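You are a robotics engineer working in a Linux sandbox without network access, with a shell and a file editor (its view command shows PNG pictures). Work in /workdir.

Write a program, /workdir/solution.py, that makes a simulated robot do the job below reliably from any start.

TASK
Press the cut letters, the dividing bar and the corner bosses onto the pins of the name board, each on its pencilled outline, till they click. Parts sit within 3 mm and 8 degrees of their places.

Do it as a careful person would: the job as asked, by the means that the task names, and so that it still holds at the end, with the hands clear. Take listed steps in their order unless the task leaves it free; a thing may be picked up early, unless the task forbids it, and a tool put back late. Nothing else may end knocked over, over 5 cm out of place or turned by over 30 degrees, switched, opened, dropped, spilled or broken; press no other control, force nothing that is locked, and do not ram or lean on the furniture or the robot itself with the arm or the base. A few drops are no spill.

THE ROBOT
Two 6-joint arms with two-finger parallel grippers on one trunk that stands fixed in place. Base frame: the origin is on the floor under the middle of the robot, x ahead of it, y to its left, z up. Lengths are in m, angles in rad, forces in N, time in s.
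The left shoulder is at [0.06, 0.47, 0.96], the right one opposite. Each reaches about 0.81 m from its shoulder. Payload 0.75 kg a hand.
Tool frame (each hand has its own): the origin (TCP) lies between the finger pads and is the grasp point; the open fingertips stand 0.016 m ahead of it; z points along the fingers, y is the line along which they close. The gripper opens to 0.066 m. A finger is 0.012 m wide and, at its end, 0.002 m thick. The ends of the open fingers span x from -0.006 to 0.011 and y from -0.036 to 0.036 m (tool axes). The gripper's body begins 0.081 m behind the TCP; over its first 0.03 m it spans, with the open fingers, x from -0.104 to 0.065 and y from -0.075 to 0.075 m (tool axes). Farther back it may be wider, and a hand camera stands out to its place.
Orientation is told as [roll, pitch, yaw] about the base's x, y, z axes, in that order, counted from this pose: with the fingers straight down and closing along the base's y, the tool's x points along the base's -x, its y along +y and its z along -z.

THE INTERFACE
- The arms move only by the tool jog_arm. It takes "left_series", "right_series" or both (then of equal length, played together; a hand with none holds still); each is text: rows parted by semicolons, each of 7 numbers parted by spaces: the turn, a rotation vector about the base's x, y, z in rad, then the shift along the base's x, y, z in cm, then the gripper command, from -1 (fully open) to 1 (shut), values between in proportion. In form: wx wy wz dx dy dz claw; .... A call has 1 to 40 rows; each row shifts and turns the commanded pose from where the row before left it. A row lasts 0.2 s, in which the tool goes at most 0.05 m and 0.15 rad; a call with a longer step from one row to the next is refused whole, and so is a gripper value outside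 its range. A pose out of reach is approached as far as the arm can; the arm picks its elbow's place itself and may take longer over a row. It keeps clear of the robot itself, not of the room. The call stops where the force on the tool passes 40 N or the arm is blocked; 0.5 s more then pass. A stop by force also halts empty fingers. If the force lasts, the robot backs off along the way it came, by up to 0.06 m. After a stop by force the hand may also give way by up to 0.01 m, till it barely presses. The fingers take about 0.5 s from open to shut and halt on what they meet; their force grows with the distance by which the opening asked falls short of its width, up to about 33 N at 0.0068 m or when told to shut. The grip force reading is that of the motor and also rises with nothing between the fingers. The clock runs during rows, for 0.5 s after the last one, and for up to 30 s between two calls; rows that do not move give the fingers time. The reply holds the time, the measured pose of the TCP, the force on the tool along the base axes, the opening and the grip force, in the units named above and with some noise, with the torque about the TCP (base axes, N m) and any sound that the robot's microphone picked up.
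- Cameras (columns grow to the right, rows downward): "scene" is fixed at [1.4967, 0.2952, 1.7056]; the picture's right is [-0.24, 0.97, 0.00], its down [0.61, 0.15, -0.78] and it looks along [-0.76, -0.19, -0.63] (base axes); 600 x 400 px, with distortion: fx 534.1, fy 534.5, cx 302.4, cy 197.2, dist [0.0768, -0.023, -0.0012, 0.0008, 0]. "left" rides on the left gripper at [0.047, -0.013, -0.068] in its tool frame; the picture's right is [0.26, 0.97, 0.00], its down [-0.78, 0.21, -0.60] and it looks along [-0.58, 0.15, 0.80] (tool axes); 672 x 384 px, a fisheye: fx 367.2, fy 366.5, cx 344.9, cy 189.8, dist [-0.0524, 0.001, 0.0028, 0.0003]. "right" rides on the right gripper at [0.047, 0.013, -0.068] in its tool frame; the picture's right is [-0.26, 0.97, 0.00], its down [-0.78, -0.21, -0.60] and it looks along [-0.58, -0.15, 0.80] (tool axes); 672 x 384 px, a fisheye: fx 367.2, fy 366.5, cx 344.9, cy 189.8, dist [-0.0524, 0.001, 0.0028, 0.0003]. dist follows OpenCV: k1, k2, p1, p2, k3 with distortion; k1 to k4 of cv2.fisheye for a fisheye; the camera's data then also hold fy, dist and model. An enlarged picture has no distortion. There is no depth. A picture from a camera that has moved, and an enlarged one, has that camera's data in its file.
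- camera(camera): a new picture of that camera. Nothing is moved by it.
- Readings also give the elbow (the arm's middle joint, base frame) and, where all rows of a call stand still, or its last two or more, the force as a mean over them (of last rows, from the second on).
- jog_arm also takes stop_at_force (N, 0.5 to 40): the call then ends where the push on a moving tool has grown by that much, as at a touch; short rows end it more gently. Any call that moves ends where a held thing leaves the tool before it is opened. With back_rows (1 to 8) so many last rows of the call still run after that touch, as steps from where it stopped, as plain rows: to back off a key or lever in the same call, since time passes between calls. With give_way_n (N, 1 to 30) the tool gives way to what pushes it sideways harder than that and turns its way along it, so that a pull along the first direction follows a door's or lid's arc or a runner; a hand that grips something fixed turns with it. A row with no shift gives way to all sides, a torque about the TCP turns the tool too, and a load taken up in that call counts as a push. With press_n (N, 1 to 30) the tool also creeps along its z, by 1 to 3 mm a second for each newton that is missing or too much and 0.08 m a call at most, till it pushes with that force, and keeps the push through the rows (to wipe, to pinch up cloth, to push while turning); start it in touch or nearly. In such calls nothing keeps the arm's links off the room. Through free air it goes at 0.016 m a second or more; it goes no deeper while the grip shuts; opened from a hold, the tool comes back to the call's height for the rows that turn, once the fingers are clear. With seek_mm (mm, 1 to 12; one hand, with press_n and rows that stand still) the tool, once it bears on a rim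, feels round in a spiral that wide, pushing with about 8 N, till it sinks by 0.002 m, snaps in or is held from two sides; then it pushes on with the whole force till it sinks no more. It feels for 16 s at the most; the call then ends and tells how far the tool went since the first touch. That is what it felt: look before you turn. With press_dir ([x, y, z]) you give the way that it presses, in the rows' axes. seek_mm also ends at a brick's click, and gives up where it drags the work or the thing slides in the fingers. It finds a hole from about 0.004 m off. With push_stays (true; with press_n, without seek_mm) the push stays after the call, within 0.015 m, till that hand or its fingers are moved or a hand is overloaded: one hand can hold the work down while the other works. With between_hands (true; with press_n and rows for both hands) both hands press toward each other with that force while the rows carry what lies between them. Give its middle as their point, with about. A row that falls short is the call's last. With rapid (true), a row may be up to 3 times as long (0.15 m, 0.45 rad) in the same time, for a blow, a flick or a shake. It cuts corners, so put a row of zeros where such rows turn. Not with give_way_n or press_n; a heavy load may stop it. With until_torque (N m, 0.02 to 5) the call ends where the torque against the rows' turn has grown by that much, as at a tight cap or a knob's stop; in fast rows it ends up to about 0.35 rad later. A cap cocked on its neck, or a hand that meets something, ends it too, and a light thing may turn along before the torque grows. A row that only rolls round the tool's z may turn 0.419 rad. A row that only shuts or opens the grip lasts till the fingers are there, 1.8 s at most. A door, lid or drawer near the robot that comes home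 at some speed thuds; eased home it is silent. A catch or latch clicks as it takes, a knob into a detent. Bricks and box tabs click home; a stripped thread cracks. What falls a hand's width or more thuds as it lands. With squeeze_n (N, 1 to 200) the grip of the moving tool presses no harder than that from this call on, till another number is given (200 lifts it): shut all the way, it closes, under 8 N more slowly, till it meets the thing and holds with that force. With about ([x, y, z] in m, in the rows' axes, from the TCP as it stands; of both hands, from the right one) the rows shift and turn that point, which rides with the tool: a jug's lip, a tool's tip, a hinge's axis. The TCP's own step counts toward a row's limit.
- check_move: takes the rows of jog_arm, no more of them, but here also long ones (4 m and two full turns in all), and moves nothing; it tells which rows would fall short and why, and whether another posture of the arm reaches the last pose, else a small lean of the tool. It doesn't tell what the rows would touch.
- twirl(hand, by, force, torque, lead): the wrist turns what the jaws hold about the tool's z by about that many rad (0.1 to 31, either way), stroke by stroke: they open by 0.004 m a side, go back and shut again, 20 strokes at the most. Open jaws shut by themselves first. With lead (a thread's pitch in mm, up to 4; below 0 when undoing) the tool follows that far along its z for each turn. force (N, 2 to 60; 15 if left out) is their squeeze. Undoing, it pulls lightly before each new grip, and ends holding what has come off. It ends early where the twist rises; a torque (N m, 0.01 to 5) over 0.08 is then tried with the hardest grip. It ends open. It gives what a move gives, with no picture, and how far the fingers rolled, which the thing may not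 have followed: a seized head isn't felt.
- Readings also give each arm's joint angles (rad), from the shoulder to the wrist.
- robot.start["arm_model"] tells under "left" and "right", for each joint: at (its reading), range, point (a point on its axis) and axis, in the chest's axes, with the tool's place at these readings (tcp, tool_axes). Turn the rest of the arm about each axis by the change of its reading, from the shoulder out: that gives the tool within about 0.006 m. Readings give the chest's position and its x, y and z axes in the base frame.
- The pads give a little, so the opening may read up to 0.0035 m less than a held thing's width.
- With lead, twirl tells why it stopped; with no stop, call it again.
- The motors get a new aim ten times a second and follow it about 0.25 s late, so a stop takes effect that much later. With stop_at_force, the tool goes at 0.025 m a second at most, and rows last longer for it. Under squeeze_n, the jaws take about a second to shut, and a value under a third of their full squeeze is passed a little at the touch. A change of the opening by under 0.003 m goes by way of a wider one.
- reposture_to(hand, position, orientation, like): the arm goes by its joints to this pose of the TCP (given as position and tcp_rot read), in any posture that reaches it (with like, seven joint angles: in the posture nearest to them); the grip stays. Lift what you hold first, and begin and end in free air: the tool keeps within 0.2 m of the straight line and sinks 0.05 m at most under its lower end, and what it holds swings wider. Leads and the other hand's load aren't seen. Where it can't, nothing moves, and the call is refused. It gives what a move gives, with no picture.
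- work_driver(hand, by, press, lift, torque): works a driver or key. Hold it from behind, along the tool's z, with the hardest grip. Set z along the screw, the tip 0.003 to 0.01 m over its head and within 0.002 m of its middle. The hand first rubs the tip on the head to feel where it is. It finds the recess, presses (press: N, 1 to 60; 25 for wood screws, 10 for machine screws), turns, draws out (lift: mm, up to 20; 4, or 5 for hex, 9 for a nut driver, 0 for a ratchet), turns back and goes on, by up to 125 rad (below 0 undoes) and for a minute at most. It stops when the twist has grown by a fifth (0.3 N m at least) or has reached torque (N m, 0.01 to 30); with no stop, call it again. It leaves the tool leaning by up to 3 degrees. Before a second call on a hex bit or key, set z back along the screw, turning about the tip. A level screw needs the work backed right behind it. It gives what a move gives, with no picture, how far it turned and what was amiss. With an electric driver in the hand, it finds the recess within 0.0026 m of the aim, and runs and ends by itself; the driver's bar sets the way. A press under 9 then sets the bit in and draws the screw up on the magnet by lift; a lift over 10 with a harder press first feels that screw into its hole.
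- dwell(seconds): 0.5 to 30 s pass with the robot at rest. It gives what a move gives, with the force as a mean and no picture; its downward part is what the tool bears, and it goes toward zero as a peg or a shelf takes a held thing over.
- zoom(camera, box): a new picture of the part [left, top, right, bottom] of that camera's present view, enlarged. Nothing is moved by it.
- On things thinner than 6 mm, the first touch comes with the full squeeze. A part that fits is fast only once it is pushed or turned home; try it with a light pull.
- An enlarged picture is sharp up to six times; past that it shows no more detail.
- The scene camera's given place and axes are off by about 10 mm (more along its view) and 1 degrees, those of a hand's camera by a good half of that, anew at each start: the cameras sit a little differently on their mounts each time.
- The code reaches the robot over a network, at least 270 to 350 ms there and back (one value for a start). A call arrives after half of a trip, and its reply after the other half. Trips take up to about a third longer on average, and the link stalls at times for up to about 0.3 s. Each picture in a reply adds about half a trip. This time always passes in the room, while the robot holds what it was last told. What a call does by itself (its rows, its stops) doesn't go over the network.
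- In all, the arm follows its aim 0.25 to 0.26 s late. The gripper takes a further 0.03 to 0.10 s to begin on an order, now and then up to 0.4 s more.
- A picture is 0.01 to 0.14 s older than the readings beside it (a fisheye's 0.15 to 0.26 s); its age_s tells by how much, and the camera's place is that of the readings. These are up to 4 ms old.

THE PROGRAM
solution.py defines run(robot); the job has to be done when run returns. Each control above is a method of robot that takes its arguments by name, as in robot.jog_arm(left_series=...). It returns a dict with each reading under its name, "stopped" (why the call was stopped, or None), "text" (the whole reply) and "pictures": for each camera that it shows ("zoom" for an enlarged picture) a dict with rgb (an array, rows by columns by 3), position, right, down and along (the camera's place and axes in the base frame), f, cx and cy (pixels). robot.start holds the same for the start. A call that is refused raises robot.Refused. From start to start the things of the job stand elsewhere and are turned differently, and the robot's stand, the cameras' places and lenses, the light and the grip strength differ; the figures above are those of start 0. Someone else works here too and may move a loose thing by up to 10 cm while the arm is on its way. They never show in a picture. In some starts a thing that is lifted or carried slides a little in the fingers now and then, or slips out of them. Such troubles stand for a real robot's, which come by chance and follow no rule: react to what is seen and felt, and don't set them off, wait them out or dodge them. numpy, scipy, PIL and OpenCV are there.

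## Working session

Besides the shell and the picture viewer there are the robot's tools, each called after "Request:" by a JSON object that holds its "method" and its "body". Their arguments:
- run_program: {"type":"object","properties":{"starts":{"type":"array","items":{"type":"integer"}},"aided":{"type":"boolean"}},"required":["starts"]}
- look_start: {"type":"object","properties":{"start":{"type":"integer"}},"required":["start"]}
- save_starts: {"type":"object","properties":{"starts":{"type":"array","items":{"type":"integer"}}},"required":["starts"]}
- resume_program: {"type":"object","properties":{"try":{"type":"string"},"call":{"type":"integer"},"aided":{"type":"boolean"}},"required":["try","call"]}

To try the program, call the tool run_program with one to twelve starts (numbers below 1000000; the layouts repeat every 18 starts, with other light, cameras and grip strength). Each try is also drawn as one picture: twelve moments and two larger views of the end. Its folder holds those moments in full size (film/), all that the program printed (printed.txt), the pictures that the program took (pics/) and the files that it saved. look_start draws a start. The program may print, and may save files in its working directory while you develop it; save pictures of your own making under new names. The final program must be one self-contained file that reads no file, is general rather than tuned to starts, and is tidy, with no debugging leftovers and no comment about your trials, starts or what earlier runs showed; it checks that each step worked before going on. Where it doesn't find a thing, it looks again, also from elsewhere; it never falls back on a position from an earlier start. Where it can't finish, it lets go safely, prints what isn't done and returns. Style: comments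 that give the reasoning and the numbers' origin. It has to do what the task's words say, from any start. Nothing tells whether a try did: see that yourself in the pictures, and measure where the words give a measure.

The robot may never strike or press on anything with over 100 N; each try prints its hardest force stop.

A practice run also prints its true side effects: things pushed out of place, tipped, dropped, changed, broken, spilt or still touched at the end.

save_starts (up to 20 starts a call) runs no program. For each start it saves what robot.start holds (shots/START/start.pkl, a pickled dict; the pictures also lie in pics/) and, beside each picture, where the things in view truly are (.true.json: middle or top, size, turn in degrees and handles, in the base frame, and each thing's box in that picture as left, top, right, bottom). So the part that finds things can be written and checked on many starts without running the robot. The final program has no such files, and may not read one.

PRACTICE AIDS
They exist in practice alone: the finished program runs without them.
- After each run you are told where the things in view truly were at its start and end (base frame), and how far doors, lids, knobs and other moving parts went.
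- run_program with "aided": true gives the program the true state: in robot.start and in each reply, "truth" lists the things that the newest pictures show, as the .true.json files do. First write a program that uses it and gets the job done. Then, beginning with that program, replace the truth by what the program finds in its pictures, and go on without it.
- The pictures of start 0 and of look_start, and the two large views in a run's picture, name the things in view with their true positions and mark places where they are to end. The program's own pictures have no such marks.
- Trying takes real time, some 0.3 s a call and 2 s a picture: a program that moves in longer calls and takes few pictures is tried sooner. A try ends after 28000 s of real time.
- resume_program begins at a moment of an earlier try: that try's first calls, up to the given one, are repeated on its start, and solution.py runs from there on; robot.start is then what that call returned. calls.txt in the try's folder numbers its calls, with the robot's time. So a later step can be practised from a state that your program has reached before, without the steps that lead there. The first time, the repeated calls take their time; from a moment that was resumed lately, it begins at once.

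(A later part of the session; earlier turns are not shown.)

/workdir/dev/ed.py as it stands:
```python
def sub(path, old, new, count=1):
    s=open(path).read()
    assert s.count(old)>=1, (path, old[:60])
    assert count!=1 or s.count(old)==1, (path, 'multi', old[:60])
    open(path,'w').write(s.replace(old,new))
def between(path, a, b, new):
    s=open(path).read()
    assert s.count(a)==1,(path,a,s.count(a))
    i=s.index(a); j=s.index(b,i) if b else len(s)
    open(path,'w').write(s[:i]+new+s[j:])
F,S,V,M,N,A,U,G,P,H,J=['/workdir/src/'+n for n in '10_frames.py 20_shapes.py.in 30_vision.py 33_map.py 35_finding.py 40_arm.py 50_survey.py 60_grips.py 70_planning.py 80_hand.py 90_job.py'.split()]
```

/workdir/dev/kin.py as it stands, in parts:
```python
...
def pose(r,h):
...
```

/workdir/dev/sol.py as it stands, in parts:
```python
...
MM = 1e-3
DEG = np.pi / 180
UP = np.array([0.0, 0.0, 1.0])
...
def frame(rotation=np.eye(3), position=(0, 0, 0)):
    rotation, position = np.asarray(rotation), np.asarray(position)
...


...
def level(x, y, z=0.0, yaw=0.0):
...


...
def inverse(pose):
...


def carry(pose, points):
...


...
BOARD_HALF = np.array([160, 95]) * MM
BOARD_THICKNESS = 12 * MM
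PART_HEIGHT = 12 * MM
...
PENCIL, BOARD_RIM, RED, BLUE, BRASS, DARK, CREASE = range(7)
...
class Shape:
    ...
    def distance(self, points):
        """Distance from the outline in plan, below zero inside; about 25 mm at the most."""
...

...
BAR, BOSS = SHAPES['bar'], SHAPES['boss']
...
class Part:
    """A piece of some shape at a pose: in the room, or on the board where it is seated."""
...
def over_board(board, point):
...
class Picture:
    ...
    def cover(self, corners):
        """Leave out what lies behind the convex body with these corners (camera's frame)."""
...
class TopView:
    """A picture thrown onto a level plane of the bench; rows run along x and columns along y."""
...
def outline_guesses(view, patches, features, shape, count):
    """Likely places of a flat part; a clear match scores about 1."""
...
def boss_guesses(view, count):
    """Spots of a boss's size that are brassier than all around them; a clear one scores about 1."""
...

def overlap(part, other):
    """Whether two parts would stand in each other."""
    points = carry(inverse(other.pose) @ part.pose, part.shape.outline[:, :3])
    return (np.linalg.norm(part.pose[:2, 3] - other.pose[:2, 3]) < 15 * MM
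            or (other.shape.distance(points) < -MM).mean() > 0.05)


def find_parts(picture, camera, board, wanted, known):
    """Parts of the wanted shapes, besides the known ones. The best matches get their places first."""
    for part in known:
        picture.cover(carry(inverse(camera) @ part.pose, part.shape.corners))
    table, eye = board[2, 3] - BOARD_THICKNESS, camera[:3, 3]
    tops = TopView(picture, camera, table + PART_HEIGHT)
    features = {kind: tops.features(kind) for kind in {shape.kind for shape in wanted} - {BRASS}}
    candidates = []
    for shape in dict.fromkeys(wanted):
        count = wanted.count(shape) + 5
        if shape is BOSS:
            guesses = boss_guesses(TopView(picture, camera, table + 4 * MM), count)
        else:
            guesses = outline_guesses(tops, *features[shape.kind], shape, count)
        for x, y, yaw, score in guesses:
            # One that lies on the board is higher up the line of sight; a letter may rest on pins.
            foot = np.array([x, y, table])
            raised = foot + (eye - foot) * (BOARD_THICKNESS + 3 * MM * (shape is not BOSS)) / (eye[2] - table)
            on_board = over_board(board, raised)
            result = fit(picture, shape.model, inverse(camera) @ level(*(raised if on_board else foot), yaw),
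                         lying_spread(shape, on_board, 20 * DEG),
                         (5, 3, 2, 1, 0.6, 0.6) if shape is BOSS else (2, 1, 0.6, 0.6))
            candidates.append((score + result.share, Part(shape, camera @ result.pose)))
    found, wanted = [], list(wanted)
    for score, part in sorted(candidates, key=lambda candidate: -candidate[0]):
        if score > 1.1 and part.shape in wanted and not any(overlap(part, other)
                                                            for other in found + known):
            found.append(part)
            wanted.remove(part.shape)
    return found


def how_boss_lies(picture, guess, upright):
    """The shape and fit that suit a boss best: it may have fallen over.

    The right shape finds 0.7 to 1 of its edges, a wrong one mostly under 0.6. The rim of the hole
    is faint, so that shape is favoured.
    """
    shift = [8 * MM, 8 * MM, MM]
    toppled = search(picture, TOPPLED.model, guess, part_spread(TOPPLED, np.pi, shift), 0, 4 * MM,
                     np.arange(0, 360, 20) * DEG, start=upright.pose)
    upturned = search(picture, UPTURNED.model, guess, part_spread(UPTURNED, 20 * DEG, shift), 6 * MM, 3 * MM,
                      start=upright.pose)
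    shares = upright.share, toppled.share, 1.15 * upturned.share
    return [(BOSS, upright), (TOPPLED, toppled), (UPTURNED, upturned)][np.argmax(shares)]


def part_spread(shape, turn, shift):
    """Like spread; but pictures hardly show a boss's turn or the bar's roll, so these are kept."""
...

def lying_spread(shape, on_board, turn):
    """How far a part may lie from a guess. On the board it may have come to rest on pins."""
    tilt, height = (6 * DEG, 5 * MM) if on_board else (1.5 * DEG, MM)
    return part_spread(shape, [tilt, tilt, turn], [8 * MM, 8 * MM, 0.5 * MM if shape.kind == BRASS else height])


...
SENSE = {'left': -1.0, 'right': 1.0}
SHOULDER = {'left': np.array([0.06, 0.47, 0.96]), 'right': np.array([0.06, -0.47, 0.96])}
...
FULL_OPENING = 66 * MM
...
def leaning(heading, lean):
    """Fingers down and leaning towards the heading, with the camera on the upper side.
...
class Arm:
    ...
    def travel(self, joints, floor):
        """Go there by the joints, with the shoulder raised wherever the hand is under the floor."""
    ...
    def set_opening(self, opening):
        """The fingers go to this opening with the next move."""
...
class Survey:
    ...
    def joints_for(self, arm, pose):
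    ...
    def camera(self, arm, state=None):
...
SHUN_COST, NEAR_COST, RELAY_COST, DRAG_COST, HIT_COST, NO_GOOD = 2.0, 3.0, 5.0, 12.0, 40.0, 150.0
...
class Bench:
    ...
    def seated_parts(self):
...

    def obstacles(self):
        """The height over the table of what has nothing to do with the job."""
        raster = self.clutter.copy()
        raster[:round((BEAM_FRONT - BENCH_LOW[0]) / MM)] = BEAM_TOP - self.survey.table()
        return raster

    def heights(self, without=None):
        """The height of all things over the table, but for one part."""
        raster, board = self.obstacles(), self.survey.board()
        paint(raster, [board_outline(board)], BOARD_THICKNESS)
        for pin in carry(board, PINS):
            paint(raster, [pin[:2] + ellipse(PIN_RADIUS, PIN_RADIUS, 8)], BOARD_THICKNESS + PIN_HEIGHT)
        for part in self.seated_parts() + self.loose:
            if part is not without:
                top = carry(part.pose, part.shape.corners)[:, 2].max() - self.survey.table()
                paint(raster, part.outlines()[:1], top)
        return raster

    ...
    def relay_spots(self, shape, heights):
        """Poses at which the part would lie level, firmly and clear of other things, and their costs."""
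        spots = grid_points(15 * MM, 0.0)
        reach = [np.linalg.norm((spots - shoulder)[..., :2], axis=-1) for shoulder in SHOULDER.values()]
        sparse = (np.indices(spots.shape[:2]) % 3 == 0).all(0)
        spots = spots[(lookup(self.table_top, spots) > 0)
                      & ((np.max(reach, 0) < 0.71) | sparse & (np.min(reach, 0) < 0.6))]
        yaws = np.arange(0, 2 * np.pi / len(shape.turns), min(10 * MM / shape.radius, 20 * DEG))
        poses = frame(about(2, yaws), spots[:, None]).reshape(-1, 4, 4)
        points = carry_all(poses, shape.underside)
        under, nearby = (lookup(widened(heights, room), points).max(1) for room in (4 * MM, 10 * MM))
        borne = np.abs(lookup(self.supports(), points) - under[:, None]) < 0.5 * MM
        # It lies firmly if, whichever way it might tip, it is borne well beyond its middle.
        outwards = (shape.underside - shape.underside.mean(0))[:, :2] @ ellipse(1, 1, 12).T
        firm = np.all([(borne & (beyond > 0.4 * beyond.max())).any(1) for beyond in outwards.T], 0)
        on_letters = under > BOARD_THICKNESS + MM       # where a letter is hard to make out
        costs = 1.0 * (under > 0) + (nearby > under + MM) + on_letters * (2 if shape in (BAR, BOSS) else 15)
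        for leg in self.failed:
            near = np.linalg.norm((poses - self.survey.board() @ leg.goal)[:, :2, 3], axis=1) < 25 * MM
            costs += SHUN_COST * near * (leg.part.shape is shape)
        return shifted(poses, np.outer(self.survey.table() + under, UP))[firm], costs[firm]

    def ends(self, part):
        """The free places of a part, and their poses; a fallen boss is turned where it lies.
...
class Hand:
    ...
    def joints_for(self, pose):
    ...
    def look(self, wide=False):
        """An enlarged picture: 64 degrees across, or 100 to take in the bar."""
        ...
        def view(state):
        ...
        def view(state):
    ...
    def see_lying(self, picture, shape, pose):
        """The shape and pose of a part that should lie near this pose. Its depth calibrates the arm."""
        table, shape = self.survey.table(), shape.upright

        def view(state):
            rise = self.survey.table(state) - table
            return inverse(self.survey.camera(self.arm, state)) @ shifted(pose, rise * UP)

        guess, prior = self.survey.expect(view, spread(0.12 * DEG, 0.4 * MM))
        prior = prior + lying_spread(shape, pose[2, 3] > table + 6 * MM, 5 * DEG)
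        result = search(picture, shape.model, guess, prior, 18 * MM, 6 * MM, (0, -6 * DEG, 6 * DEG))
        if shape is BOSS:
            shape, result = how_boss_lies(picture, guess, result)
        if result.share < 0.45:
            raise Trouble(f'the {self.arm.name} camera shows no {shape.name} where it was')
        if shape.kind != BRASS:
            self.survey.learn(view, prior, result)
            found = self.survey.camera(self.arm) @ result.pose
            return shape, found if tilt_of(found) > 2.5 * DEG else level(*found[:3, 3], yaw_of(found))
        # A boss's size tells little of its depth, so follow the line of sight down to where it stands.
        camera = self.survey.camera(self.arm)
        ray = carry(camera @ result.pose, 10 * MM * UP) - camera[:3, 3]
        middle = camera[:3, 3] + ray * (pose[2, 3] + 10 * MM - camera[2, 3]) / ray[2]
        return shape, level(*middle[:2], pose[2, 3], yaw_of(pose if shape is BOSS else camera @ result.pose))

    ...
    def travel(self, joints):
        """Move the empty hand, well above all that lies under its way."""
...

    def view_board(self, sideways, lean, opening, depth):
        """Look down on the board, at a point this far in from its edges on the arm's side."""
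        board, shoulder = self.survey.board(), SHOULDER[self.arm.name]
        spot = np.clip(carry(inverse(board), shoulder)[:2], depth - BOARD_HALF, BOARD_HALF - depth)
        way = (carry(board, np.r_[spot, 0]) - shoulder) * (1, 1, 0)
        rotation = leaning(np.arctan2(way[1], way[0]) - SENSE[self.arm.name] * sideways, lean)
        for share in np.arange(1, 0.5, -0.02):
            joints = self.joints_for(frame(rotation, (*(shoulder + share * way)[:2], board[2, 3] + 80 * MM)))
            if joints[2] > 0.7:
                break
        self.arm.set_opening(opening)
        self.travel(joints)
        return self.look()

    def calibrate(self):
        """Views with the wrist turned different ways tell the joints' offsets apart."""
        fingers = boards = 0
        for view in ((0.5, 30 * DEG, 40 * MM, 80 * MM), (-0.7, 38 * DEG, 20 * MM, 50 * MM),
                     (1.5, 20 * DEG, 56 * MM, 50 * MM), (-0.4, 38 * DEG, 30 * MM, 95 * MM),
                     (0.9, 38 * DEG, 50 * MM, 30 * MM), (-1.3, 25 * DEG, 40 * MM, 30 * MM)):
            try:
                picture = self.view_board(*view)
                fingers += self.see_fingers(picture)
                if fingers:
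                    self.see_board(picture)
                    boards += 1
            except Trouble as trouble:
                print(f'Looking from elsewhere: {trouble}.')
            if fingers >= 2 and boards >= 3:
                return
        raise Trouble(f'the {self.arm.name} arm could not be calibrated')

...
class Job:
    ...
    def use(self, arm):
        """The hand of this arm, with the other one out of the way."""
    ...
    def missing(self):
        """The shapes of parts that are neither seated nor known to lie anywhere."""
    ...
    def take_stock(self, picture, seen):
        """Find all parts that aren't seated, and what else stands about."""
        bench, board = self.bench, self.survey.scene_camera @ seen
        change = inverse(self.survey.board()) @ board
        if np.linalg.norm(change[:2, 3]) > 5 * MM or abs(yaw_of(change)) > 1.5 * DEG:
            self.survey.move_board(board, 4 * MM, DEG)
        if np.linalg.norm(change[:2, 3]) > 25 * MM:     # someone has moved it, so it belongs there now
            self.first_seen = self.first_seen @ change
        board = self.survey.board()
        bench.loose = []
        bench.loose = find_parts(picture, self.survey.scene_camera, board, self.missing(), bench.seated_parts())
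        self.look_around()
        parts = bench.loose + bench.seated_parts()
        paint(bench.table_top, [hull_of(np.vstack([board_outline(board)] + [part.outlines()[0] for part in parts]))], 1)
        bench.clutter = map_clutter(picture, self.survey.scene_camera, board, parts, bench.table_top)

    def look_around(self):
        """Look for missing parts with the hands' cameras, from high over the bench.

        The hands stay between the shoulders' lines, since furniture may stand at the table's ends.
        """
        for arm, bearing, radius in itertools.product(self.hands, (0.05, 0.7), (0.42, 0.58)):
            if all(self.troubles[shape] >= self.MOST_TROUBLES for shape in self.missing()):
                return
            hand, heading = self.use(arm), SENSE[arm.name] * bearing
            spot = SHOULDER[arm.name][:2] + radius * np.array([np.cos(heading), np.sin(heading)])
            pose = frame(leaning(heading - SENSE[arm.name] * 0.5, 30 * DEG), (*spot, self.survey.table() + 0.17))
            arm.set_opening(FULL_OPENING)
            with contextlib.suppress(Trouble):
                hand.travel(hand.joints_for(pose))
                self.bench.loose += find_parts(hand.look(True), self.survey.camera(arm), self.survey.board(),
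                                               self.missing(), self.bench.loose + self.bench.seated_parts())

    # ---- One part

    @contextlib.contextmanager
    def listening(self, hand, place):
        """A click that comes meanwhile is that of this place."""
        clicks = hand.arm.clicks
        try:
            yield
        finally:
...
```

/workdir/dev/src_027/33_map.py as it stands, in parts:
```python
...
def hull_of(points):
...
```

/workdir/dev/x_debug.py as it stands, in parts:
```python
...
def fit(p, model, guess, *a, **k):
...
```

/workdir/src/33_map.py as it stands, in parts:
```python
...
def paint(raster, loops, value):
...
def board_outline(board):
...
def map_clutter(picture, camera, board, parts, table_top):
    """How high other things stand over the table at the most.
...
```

```bash
cd /workdir/dev; cp -r ../src src_030; python3 - <<'E'
from ed import *
between(N,"def overlap(part, other):","def how_boss_lies",'''def overlap(part, other):
    """Whether two parts would stand in each other; one may well lie on the other."""
    points = carry(inverse(other.pose) @ part.pose, part.shape.outline[:, :3])
    if np.linalg.norm((part.pose - other.pose)[:3, 3]) < 10 * MM:
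        return True
    return ((other.shape.distance(points) < -MM) & (np.abs(points[:, 2]) < 7 * MM)).mean() > 0.05


def guess_parts(picture, camera, board, wanted, known, lifts=(0.0,)):
    """Scores and poses of the wanted shapes, sought this high over the table; the best come first."""
    for part in known:
        picture.cover(carry(inverse(camera) @ part.pose, part.shape.corners))
    table, eye, candidates = board[2, 3] - BOARD_THICKNESS, camera[:3, 3], []
    for lift in lifts:
        tops = TopView(picture, camera, table + lift + PART_HEIGHT)
        features = {kind: tops.features(kind) for kind in {shape.kind for shape in wanted} - {BRASS}}
        for shape in dict.fromkeys(wanted):
            count = wanted.count(shape) + 5
            if shape is BOSS:
                guesses = boss_guesses(TopView(picture, camera, table + lift + 4 * MM), count)
            else:
                guesses = outline_guesses(tops, *features[shape.kind], shape, count)
            for x, y, yaw, score in guesses:
                # One that lies on the board is higher up the line of sight; a letter may rest on pins.
                foot = np.array([x, y, table + lift])
                rise = max(board[2, 3] + 3 * MM * (shape is not BOSS) - foot[2], 0)
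                raised = foot + (eye - foot) * rise / (eye[2] - foot[2])
                foot = raised if over_board(board, raised) else foot
                result = fit(picture, shape.model, inverse(camera) @ level(*foot, yaw),
                             lying_spread(shape, foot[2] > table, 20 * DEG),
                             (5, 3, 2, 1, 0.6, 0.6) if shape is BOSS or lift else (2, 1, 0.6, 0.6))
                candidates.append((score + result.share, Part(shape, camera @ result.pose)))
    return sorted(candidates, key=lambda candidate: -candidate[0])


def find_parts(picture, camera, board, wanted, known, lifts=(0.0,)):
    """Parts of the wanted shapes, besides the known ones. A clear match scores near 2, clutter under 1."""
    found, wanted = [], list(wanted)
    for score, part in guess_parts(picture, camera, board, wanted, known, lifts):
        if score > 1.1 and part.shape in wanted and not any(overlap(part, other) for other in found + known):
            found.append(part)
            wanted.remove(part.shape)
    return found


''')
between(N,"def lying_spread(",None,'''def lying_spread(shape, raised, turn):
    """How far a part may lie from a guess. Above the table it may rest aslant on pins or other parts."""
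    tilt, height = (8 * DEG, 5 * MM) if raised else (1.5 * DEG, MM)
    return part_spread(shape, [tilt, tilt, turn], [8 * MM, 8 * MM, 0.5 * MM if shape.kind == BRASS else height])


''')
between(H,"    def view_board(self","    def calibrate",'''    def view(self, spot, sideways, lean, opening, wide=False):
        """Look down with the hand at this spot, or as near to it as the arm easily gets."""
        way = (spot - SHOULDER[self.arm.name]) * (1, 1, 0)
        rotation = leaning(np.arctan2(way[1], way[0]) - SENSE[self.arm.name] * sideways, lean)
        for short in np.arange(0, 0.5, 0.02):
            joints = self.joints_for(frame(rotation, spot - short * way))
            if joints[2] > 0.7:
                break
        self.arm.set_opening(opening)
        self.travel(joints)
        return self.look(wide)

    def view_board(self, sideways, lean, opening, depth):
        """Look down on the board, at a point this far in from its edges on the arm's side."""
        board = self.survey.board()
        spot = np.clip(carry(inverse(board), SHOULDER[self.arm.name])[:2], depth - BOARD_HALF, BOARD_HALF - depth)
        return self.view(carry(board, np.r_[spot, 80 * MM]), sideways, lean, opening)

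''')
between(J,"        bench.loose = []\n","    # ---- One part",'''        bench.loose = []
        bench.loose = find_parts(picture, self.survey.scene_camera, board, self.missing(), bench.parts())
        self.look_around(picture)
        if not bench.table_top.any():       # later on, a part that has slipped may overhang the table
            outlines = [board_outline(board)] + [part.outlines()[0] for part in bench.loose]
            paint(bench.table_top, [hull_of(np.vstack(outlines))], 1)
        bench.clutter = map_clutter(picture, self.survey.scene_camera, board, bench.parts(), bench.table_top)

    def look_around(self, scene):
        """Look for missing parts with the hands' cameras.

        First from close by, where the scene picture shows something like them: one that lies aslant
        is hard to make out from the side. Then from high up, for one that is hidden from there; the
        hands stay between the shoulders' lines, since furniture may stand at the table's ends.
        """
        bench, table, spots = self.bench, self.survey.table(), []
        for _, part in guess_parts(scene, self.survey.scene_camera, self.survey.board(), self.missing(), bench.parts()):
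            spot = np.r_[part.pose[:2, 3], table + 90 * MM]
            if len(spots) < 3 and all(np.linalg.norm(spot - other) > 50 * MM for other in spots):
                spots.append(spot)
        spots += [(x, y, table + 0.17) for y in (0.44, 0.14, -0.14, -0.44) for x in (0.45, 0.62)]
        for spot in np.array(spots):
            if all(self.troubles[shape] >= self.MOST_TROUBLES for shape in self.missing()):
                return
            arm = min(self.hands, key=lambda arm: np.linalg.norm(spot - SHOULDER[arm.name]))
            with contextlib.suppress(Trouble):
                picture = self.use(arm).view(spot, 0.5, 33 * DEG, FULL_OPENING, spot[2] > table + 0.1)
                bench.loose += find_parts(picture, self.survey.camera(arm), self.survey.board(), self.missing(),
                                          bench.parts(), np.arange(0, 25, 8) * MM)

''')
sub(P,"""    def obstacles(self):""","""    def parts(self):
        return self.seated_parts() + self.loose

    def obstacles(self):""")
sub(P,"for part in self.seated_parts() + self.loose:","for part in self.parts():")
sub(P,"""        for leg in self.failed:
            if leg.part.shape is shape:
                alike""","""        middles = carry(part.pose, shape.underside[shape.distance(shape.underside) < -3 * MM] + shape.height * UP)
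        taking += HIT_COST * any(other.pose[2, 3] > part.pose[2, 3] + 4 * MM and (       # it lies under another one
            other.shape.distance(carry(inverse(other.pose), middles)) < 0).any() for other in self.loose)
        for leg in self.failed:
            if leg.part.shape is shape:
                alike""")
sub(H,"prior = prior + lying_spread(shape, pose[2, 3] > table + 6 * MM, 5 * DEG)","prior = prior + lying_spread(shape, pose[2, 3] > table + 4 * MM, 5 * DEG)")
E
sed -n 40,70p ../src/33_map.py; grep -n "look_around" x_debug.py
```

```text
    picture.cover(carry(inverse(camera), np.vstack([board_outline(board) - depth * UP
                                                    for depth in (-PIN_HEIGHT, BOARD_THICKNESS)])))
    for part in parts:
        picture.cover(carry(inverse(camera) @ part.pose, part.shape.corners))
    picture.blind = cv2.dilate(picture.blind, np.ones((9, 9), np.uint8))
    rgb = cv2.GaussianBlur(picture.rgb, (0, 0), 1.5)
    points = grid_points(cell, table)

    def sample(values, height):
        pixels = picture.project(carry(inverse(camera), points + height * UP))
        return cv2.remap(np.float32(values), np.float32(pixels), None, cv2.INTER_NEAREST)

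    known = (lookup(table_top, points) > 0) & (sample(picture.blind == 0, 0) > 0)
    foreign = np.zeros(picture.blind.shape, bool)
    for measure in (redness, brassiness):       # each varies by about 0.04 over the table
        foreign |= np.abs(measure(rgb) - np.median(sample(measure(rgb), 0)[known])) > 0.09
    foreign = cv2.morphologyEx(np.uint8(foreign & (picture.blind == 0)), cv2.MORPH_CLOSE,
                               np.ones((13, 13), np.uint8))
    standing = sample(foreign, 0) > 0
    labels, _ = ndimage.label(standing)
    near_side = points[..., 0] < points[known][:, 0].min()
    standing = ndimage.binary_opening(standing & ~np.isin(labels, labels[near_side]))
    heights = np.zeros(standing.shape, np.float32)
    for height in np.arange(1, 21) * 6 * MM:
        heights[standing] = height
        standing &= sample(foreign, height) > 0
    return cv2.resize(heights, MAP_SIZE[::-1], interpolation=cv2.INTER_NEAREST)


93:hook(Job, 'look_around', before=lambda j: 'MISSING %s' % [s.name for s in j.missing()] if j.missing() else '')
```

```bash
cd /workdir; wc -l src/*; cat src/90_job.py
```

```text
   106 src/10_frames.py
   329 src/20_shapes.py
   219 src/20_shapes.py.in
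   187 src/30_vision.py
    68 src/33_map.py
   246 src/35_finding.py
   225 src/40_arm.py
    97 src/50_survey.py
    93 src/60_grips.py
   258 src/70_planning.py
   419 src/80_hand.py
   285 src/90_job.py
  2532 total
# ---------------------------------------------------------------------------------------------
# The job.
# ---------------------------------------------------------------------------------------------

class Job:
    MOST_TROUBLES = 6       # with one shape, before it is given up

    def __init__(self, robot):
        self.robot, self.survey = robot, Survey(camera_pose(robot.start['pictures']['scene']))
        self.bench = Bench(self.survey, [Arm(robot, name) for name in SENSE])
        self.hands = {arm: Hand(arm, self.bench) for arm in self.bench.arms}
        self.first_seen = None          # the board's pose at the outset, in the scene camera's frame
        self.clicked = set()            # the places at which a click was heard
        self.troubles = dict.fromkeys(SHAPES.values(), 0)

    def use(self, arm):
        """The hand of this arm, with the other one out of the way."""
        for other, hand in self.hands.items():
            if other is not arm:
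                hand.park()
        return self.hands[arm]

    def missing(self):
        """The shapes of parts that are neither seated nor known to lie anywhere."""
        shapes = [shape for index, (shape, _) in enumerate(PLACES) if index not in self.bench.seated]
        for part in self.bench.loose:
            shapes.remove(part.shape.upright)
        return shapes

    # ---- Finding the board and the parts

    def scene(self, whole_bench):
        """A sharp scene picture with the arms out of the way, and the board's pose in that camera."""
        for hand in self.hands.values():
            hand.park()
        for _ in range(3):
            plain = self.robot.camera(camera='scene')['pictures']['scene']
            guesses = board_guesses(straighten(plain, plain['f'], *field_of(plain))[0], self.survey.scene_camera)[:2]
            if whole_bench:
                guesses.insert(0, self.survey.board())
                spots = grid_points(20 * MM, self.survey.table()).reshape(-1, 3)
                reach = np.min([np.linalg.norm(spots - shoulder, axis=1) for shoulder in SHOULDER.values()], 0)
                spots = spots[(reach < 0.81) & (spots[:, 0] > 0.22)]
            elif guesses:
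                spots = np.vstack([carry(guess, BOARD_EDGES[::20, :3] * 1.1) for guess in guesses])
            else:
                continue
            picture = sharp_scene(self.robot, plain, spots)
            seen = find_board(picture, self.survey.scene_camera, guesses, list(self.bench.seated.values()))
            if seen is not None:
                return picture, seen
        raise Trouble('the scene camera shows no board')

    def prepare(self):
        for arm in self.hands:
            arm.take_up_again()     # the first command isn't quite the pose that is read
            arm.travel(arm.parked, arm.told[2, 3] - 30 * MM)
        self.measure_all()

    def measure_all(self):
        """Find the board, and bring both arms and the scene camera into agreement about it."""
        for _ in range(3):
            _, before = self.scene(False)
            board = self.survey.scene_camera @ before
            self.survey.forget()
            self.survey.state[Survey.BOARD] = *board[:3, 3], yaw_of(board)
            self.survey.loosen_board(15 * MM, 1.5 * DEG, 12 * MM)
            try:
                for arm in self.hands:
                    self.use(arm).calibrate()
                picture, seen = self.scene(True)
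                if np.linalg.norm(change_between(before, seen)[3:5]) < 3 * MM:
                    self.survey.scene_camera = self.survey.board() @ inverse(seen)
                    self.first_seen = seen if self.first_seen is None else self.first_seen
                    return self.take_stock(picture, seen)
            except Trouble as trouble:
                print(f'Looking for the board again: {trouble}.')
        raise Trouble('the board could not be measured')

    def take_stock(self, picture, seen):
        """Find all parts that aren't seated, and what else stands about."""
        bench, board = self.bench, self.survey.scene_camera @ seen
        change = inverse(self.survey.board()) @ board
        if np.linalg.norm(change[:2, 3]) > 5 * MM or abs(yaw_of(change)) > 1.5 * DEG:
            self.survey.move_board(board, 4 * MM, DEG)
        if np.linalg.norm(change[:2, 3]) > 25 * MM:     # someone has moved it, so it belongs there now
            self.first_seen = self.first_seen @ change
        board = self.survey.board()
        bench.loose = []
        bench.loose = find_parts(picture, self.survey.scene_camera, board, self.missing(), bench.parts())
        self.look_around(picture)
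        if not bench.table_top.any():       # later on, a part that has slipped may overhang the table
            outlines = [board_outline(board)] + [part.outlines()[0] for part in bench.loose]
            paint(bench.table_top, [hull_of(np.vstack(outlines))], 1)
        bench.clutter = map_clutter(picture, self.survey.scene_camera, board, bench.parts(), bench.table_top)

    def look_around(self, scene):
        """Look for missing parts with the hands' cameras.

        First from close by, where the scene picture shows something like them: one that lies aslant
        is hard to make out from the side. Then from high up, for one that is hidden from there; the
        hands stay between the shoulders' lines, since furniture may stand at the table's ends.
        """
        bench, table, spots = self.bench, self.survey.table(), []
        for _, part in guess_parts(scene, self.survey.scene_camera, self.survey.board(), self.missing(), bench.parts()):
            spot = np.r_[part.pose[:2, 3], table + 90 * MM]
            if len(spots) < 3 and all(np.linalg.norm(spot - other) > 50 * MM for other in spots):
                spots.append(spot)
        spots += [(x, y, table + 0.17) for y in (0.44, 0.14, -0.14, -0.44) for x in (0.45, 0.62)]
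        for spot in np.array(spots):
            if all(self.troubles[shape] >= self.MOST_TROUBLES for shape in self.missing()):
                return
            arm = min(self.hands, key=lambda arm: np.linalg.norm(spot - SHOULDER[arm.name]))
            with contextlib.suppress(Trouble):
                picture = self.use(arm).view(spot, 0.5, 33 * DEG, FULL_OPENING, spot[2] > table + 0.1)
                bench.loose += find_parts(picture, self.survey.camera(arm), self.survey.board(), self.missing(),
                                          bench.parts(), np.arange(0, 25, 8) * MM)

    # ---- One part

    @contextlib.contextmanager
    def listening(self, hand, place):
        """A click that comes meanwhile is that of this place."""
        clicks = hand.arm.clicks
        try:
            yield
        finally:
            if hand.arm.clicks > clicks:
                self.clicked.add(place)
                hand.part = None        # it is fast now and must not be lifted again

    def place_under(self, part):
        """The free place that a part lies at or close to, and that place's pose on the board; else None."""
        for place, turn in itertools.product(self.bench.free_places(part.shape), part.shape.turns):
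            home = PLACES[place][1] @ level(0, 0, 0, turn)
            if misfit(part.shape, self.survey.board() @ home, part.pose)[0] < 6 * MM:
                return place, home
        return None

    def confirm(self, hand, part, place, home):
        """Tell whether a part that lies at this place is on its pins, and if so see it pressed home."""
        beside, heights = hand.inspect(part, home)
        if place not in self.clicked:
            if beside > 2 * MM or heights.max() > ENGAGED + MM:
                return False
            with self.listening(hand, place):
                hand.push_on(part)
            beside, heights = hand.inspect(part, home)
        # A click may have gone unheard: after the full push, one that lies flat on the board counts too.
        if beside > 3 * MM or heights.mean() > (3.5 if place in self.clicked else 1) * MM:
            raise Trouble(f'the {part.shape.name} lies {beside / MM:.1f} mm beside its pins and '
                          f'{heights.mean() / MM:.1f} mm high')
        self.bench.loose = [other for other in self.bench.loose if other is not part]
        self.bench.seated[place] = Part(part.shape, home)
        self.troubles[part.shape] = 0
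        return True

    def seat(self, hand, part, place, home):
        """Thread the held part onto its pins and press it home."""
        hand.carry_to(self.survey.board() @ home, 24 * MM)
        clicks = hand.arm.clicks
        with self.listening(hand, place):
            for _ in range(2):
                if hand.thread_on(home) or hand.arm.clicks > clicks:
                    break
                hand.rise(14 * MM)
            else:
                raise Trouble(f'the {part.shape.name} did not go onto its pins')
            if hand.arm.clicks == clicks:
                hand.press(carry(hand.tool(), PINCH), MOST_PRESS)
            if hand.arm.clicks > clicks and part.shape is not BOSS:
                self.draw_nearer(hand, place)
            hand.release()
        part.pose = self.survey.board() @ home
        if not self.confirm(hand, part, place, home):
            raise Trouble(f'the {part.shape.name} is not on its pins')

    def draw_nearer(self, hand, done):
        """Where far places are barely in reach, slide the board by the part that has just clicked."""
        start, board = hand.tool(), self.survey.board()
        places = [place for index, place in enumerate(PLACES) if index not in (done, *self.bench.seated)]
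        slid = (board - self.survey.scene_camera @ self.first_seen)[:3, 3] * (1, 1, 0)
        shift = self.bench.best_slide(places, slid, start[:3, 3])
        if shift is not None:
            hand.arm.glide(hand.joints_for(shifted(start, shift - MM * UP)), 3 * MM)
            self.survey.move_board(shifted(board, (hand.tool() - start)[:3, 3]), 3 * MM, 2 * DEG)

    def carry_out(self, leg):
        hand = self.use(leg.arm)
        if not hand.approach(leg):
            return
        if leg.width == 0:
            hand.drag(leg)
            raise Trouble(f'the {leg.part.shape.name} could not be pinched and was drawn closer')
        under = self.place_under(leg.part)
        if under and self.confirm(hand, leg.part, *under):
            return
        hand.take(leg)
        if leg.place is not None:
            self.seat(hand, leg.part, leg.place, leg.goal)
            return
        goal = self.survey.board() @ leg.goal
        hand.carry_to(goal, 24 * MM)
        on_board = over_board(self.survey.board(), goal[:3, 3])
        if isinstance(leg.part.shape, Fallen):      # the next look will tell how it has come to rest
            hand.lay_down(goal)
            leg.part.shape = BOSS
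            leg.part.pose = level(*goal[:2, 3], self.survey.table() + on_board * BOARD_THICKNESS)
        elif on_board:
            hand.lay_down(hand.measure(leg.goal))
        else:
            hand.see_held(hand.look())
            hand.lay_down(goal)

    def attempt(self, leg):
        """Carry out one leg and tell whether that worked; if not, leave the hand empty and clear."""
        try:
            self.carry_out(leg)
            return True
        except Trouble as trouble:
            print(f'Trying again: {trouble}.')
            self.troubles[leg.part.shape.upright] += 1
            self.bench.failed.append(leg)
            self.hands[leg.arm].put_back(leg.start)
            return False

    # ---- All parts

    def doubt_popped(self):
        """After a pop that no click has made up for, the parts around it count as loose again."""
        bench = self.bench
        pops = [arm.pops.pop() for arm in self.hands for _ in range(len(arm.pops))]
        if sum(arm.clicks for arm in self.hands) < len(bench.seated):
            for place, part in zip(list(bench.seated), bench.seated_parts()):
                corners = carry(part.pose, part.shape.outline[:, :3])
                if any(np.linalg.norm(corners - pop, axis=1).min() < 60 * MM for pop in pops):
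                    del bench.seated[place]
                    self.clicked.discard(place)
                    bench.loose.append(part)

    def finish(self, kinds):
        """Seat all parts of these kinds. After any trouble, things are found anew and planned anew."""
        setbacks = 0
        for _ in range(80):
            self.doubt_popped()
            shapes = [shape for shape, count in self.troubles.items()
                      if shape.kind in kinds and count < self.MOST_TROUBLES and self.bench.free_places(shape)]
            if not shapes:
                return
            parts = [part for part in self.bench.loose if part.shape.upright in shapes]
            leg = self.bench.next_leg(parts) if parts else None
            if leg is None or leg.cost > NO_GOOD:
                print('Looking again: a part is missing or out of reach.')
                for shape in shapes:
                    self.troubles[shape] += 2
            elif self.attempt(leg):
                setbacks = 0
                continue
            setbacks += 1
            if setbacks % 3 == 0:       # so many in a row suggest that an arm is measured wrongly
                self.measure_all()
            else:
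                self.take_stock(*self.scene(True))

    def report(self):
        left = [shape.name for index, (shape, _) in enumerate(PLACES) if index not in self.bench.seated]
        print(f'Not pressed on: {", ".join(left)}.' if left else 'All 13 parts are pressed on.')


def run(robot):
    job = Job(robot)
    try:
        job.prepare()
        for kinds in ({RED}, {RED, BLUE}, {RED, BLUE, BRASS}):      # letters, bar, bosses, as the task names them
            job.finish(kinds)
    except (Trouble, robot.Refused) as trouble:
        print(f'Giving up: {trouble}.')
    for hand in job.hands.values():
        try:
            if hand.part:
                hand.release()
            hand.park()
        except (Trouble, robot.Refused) as trouble:
            print(f'The {hand.arm.name} arm is not parked: {trouble}.')
    job.report()
```

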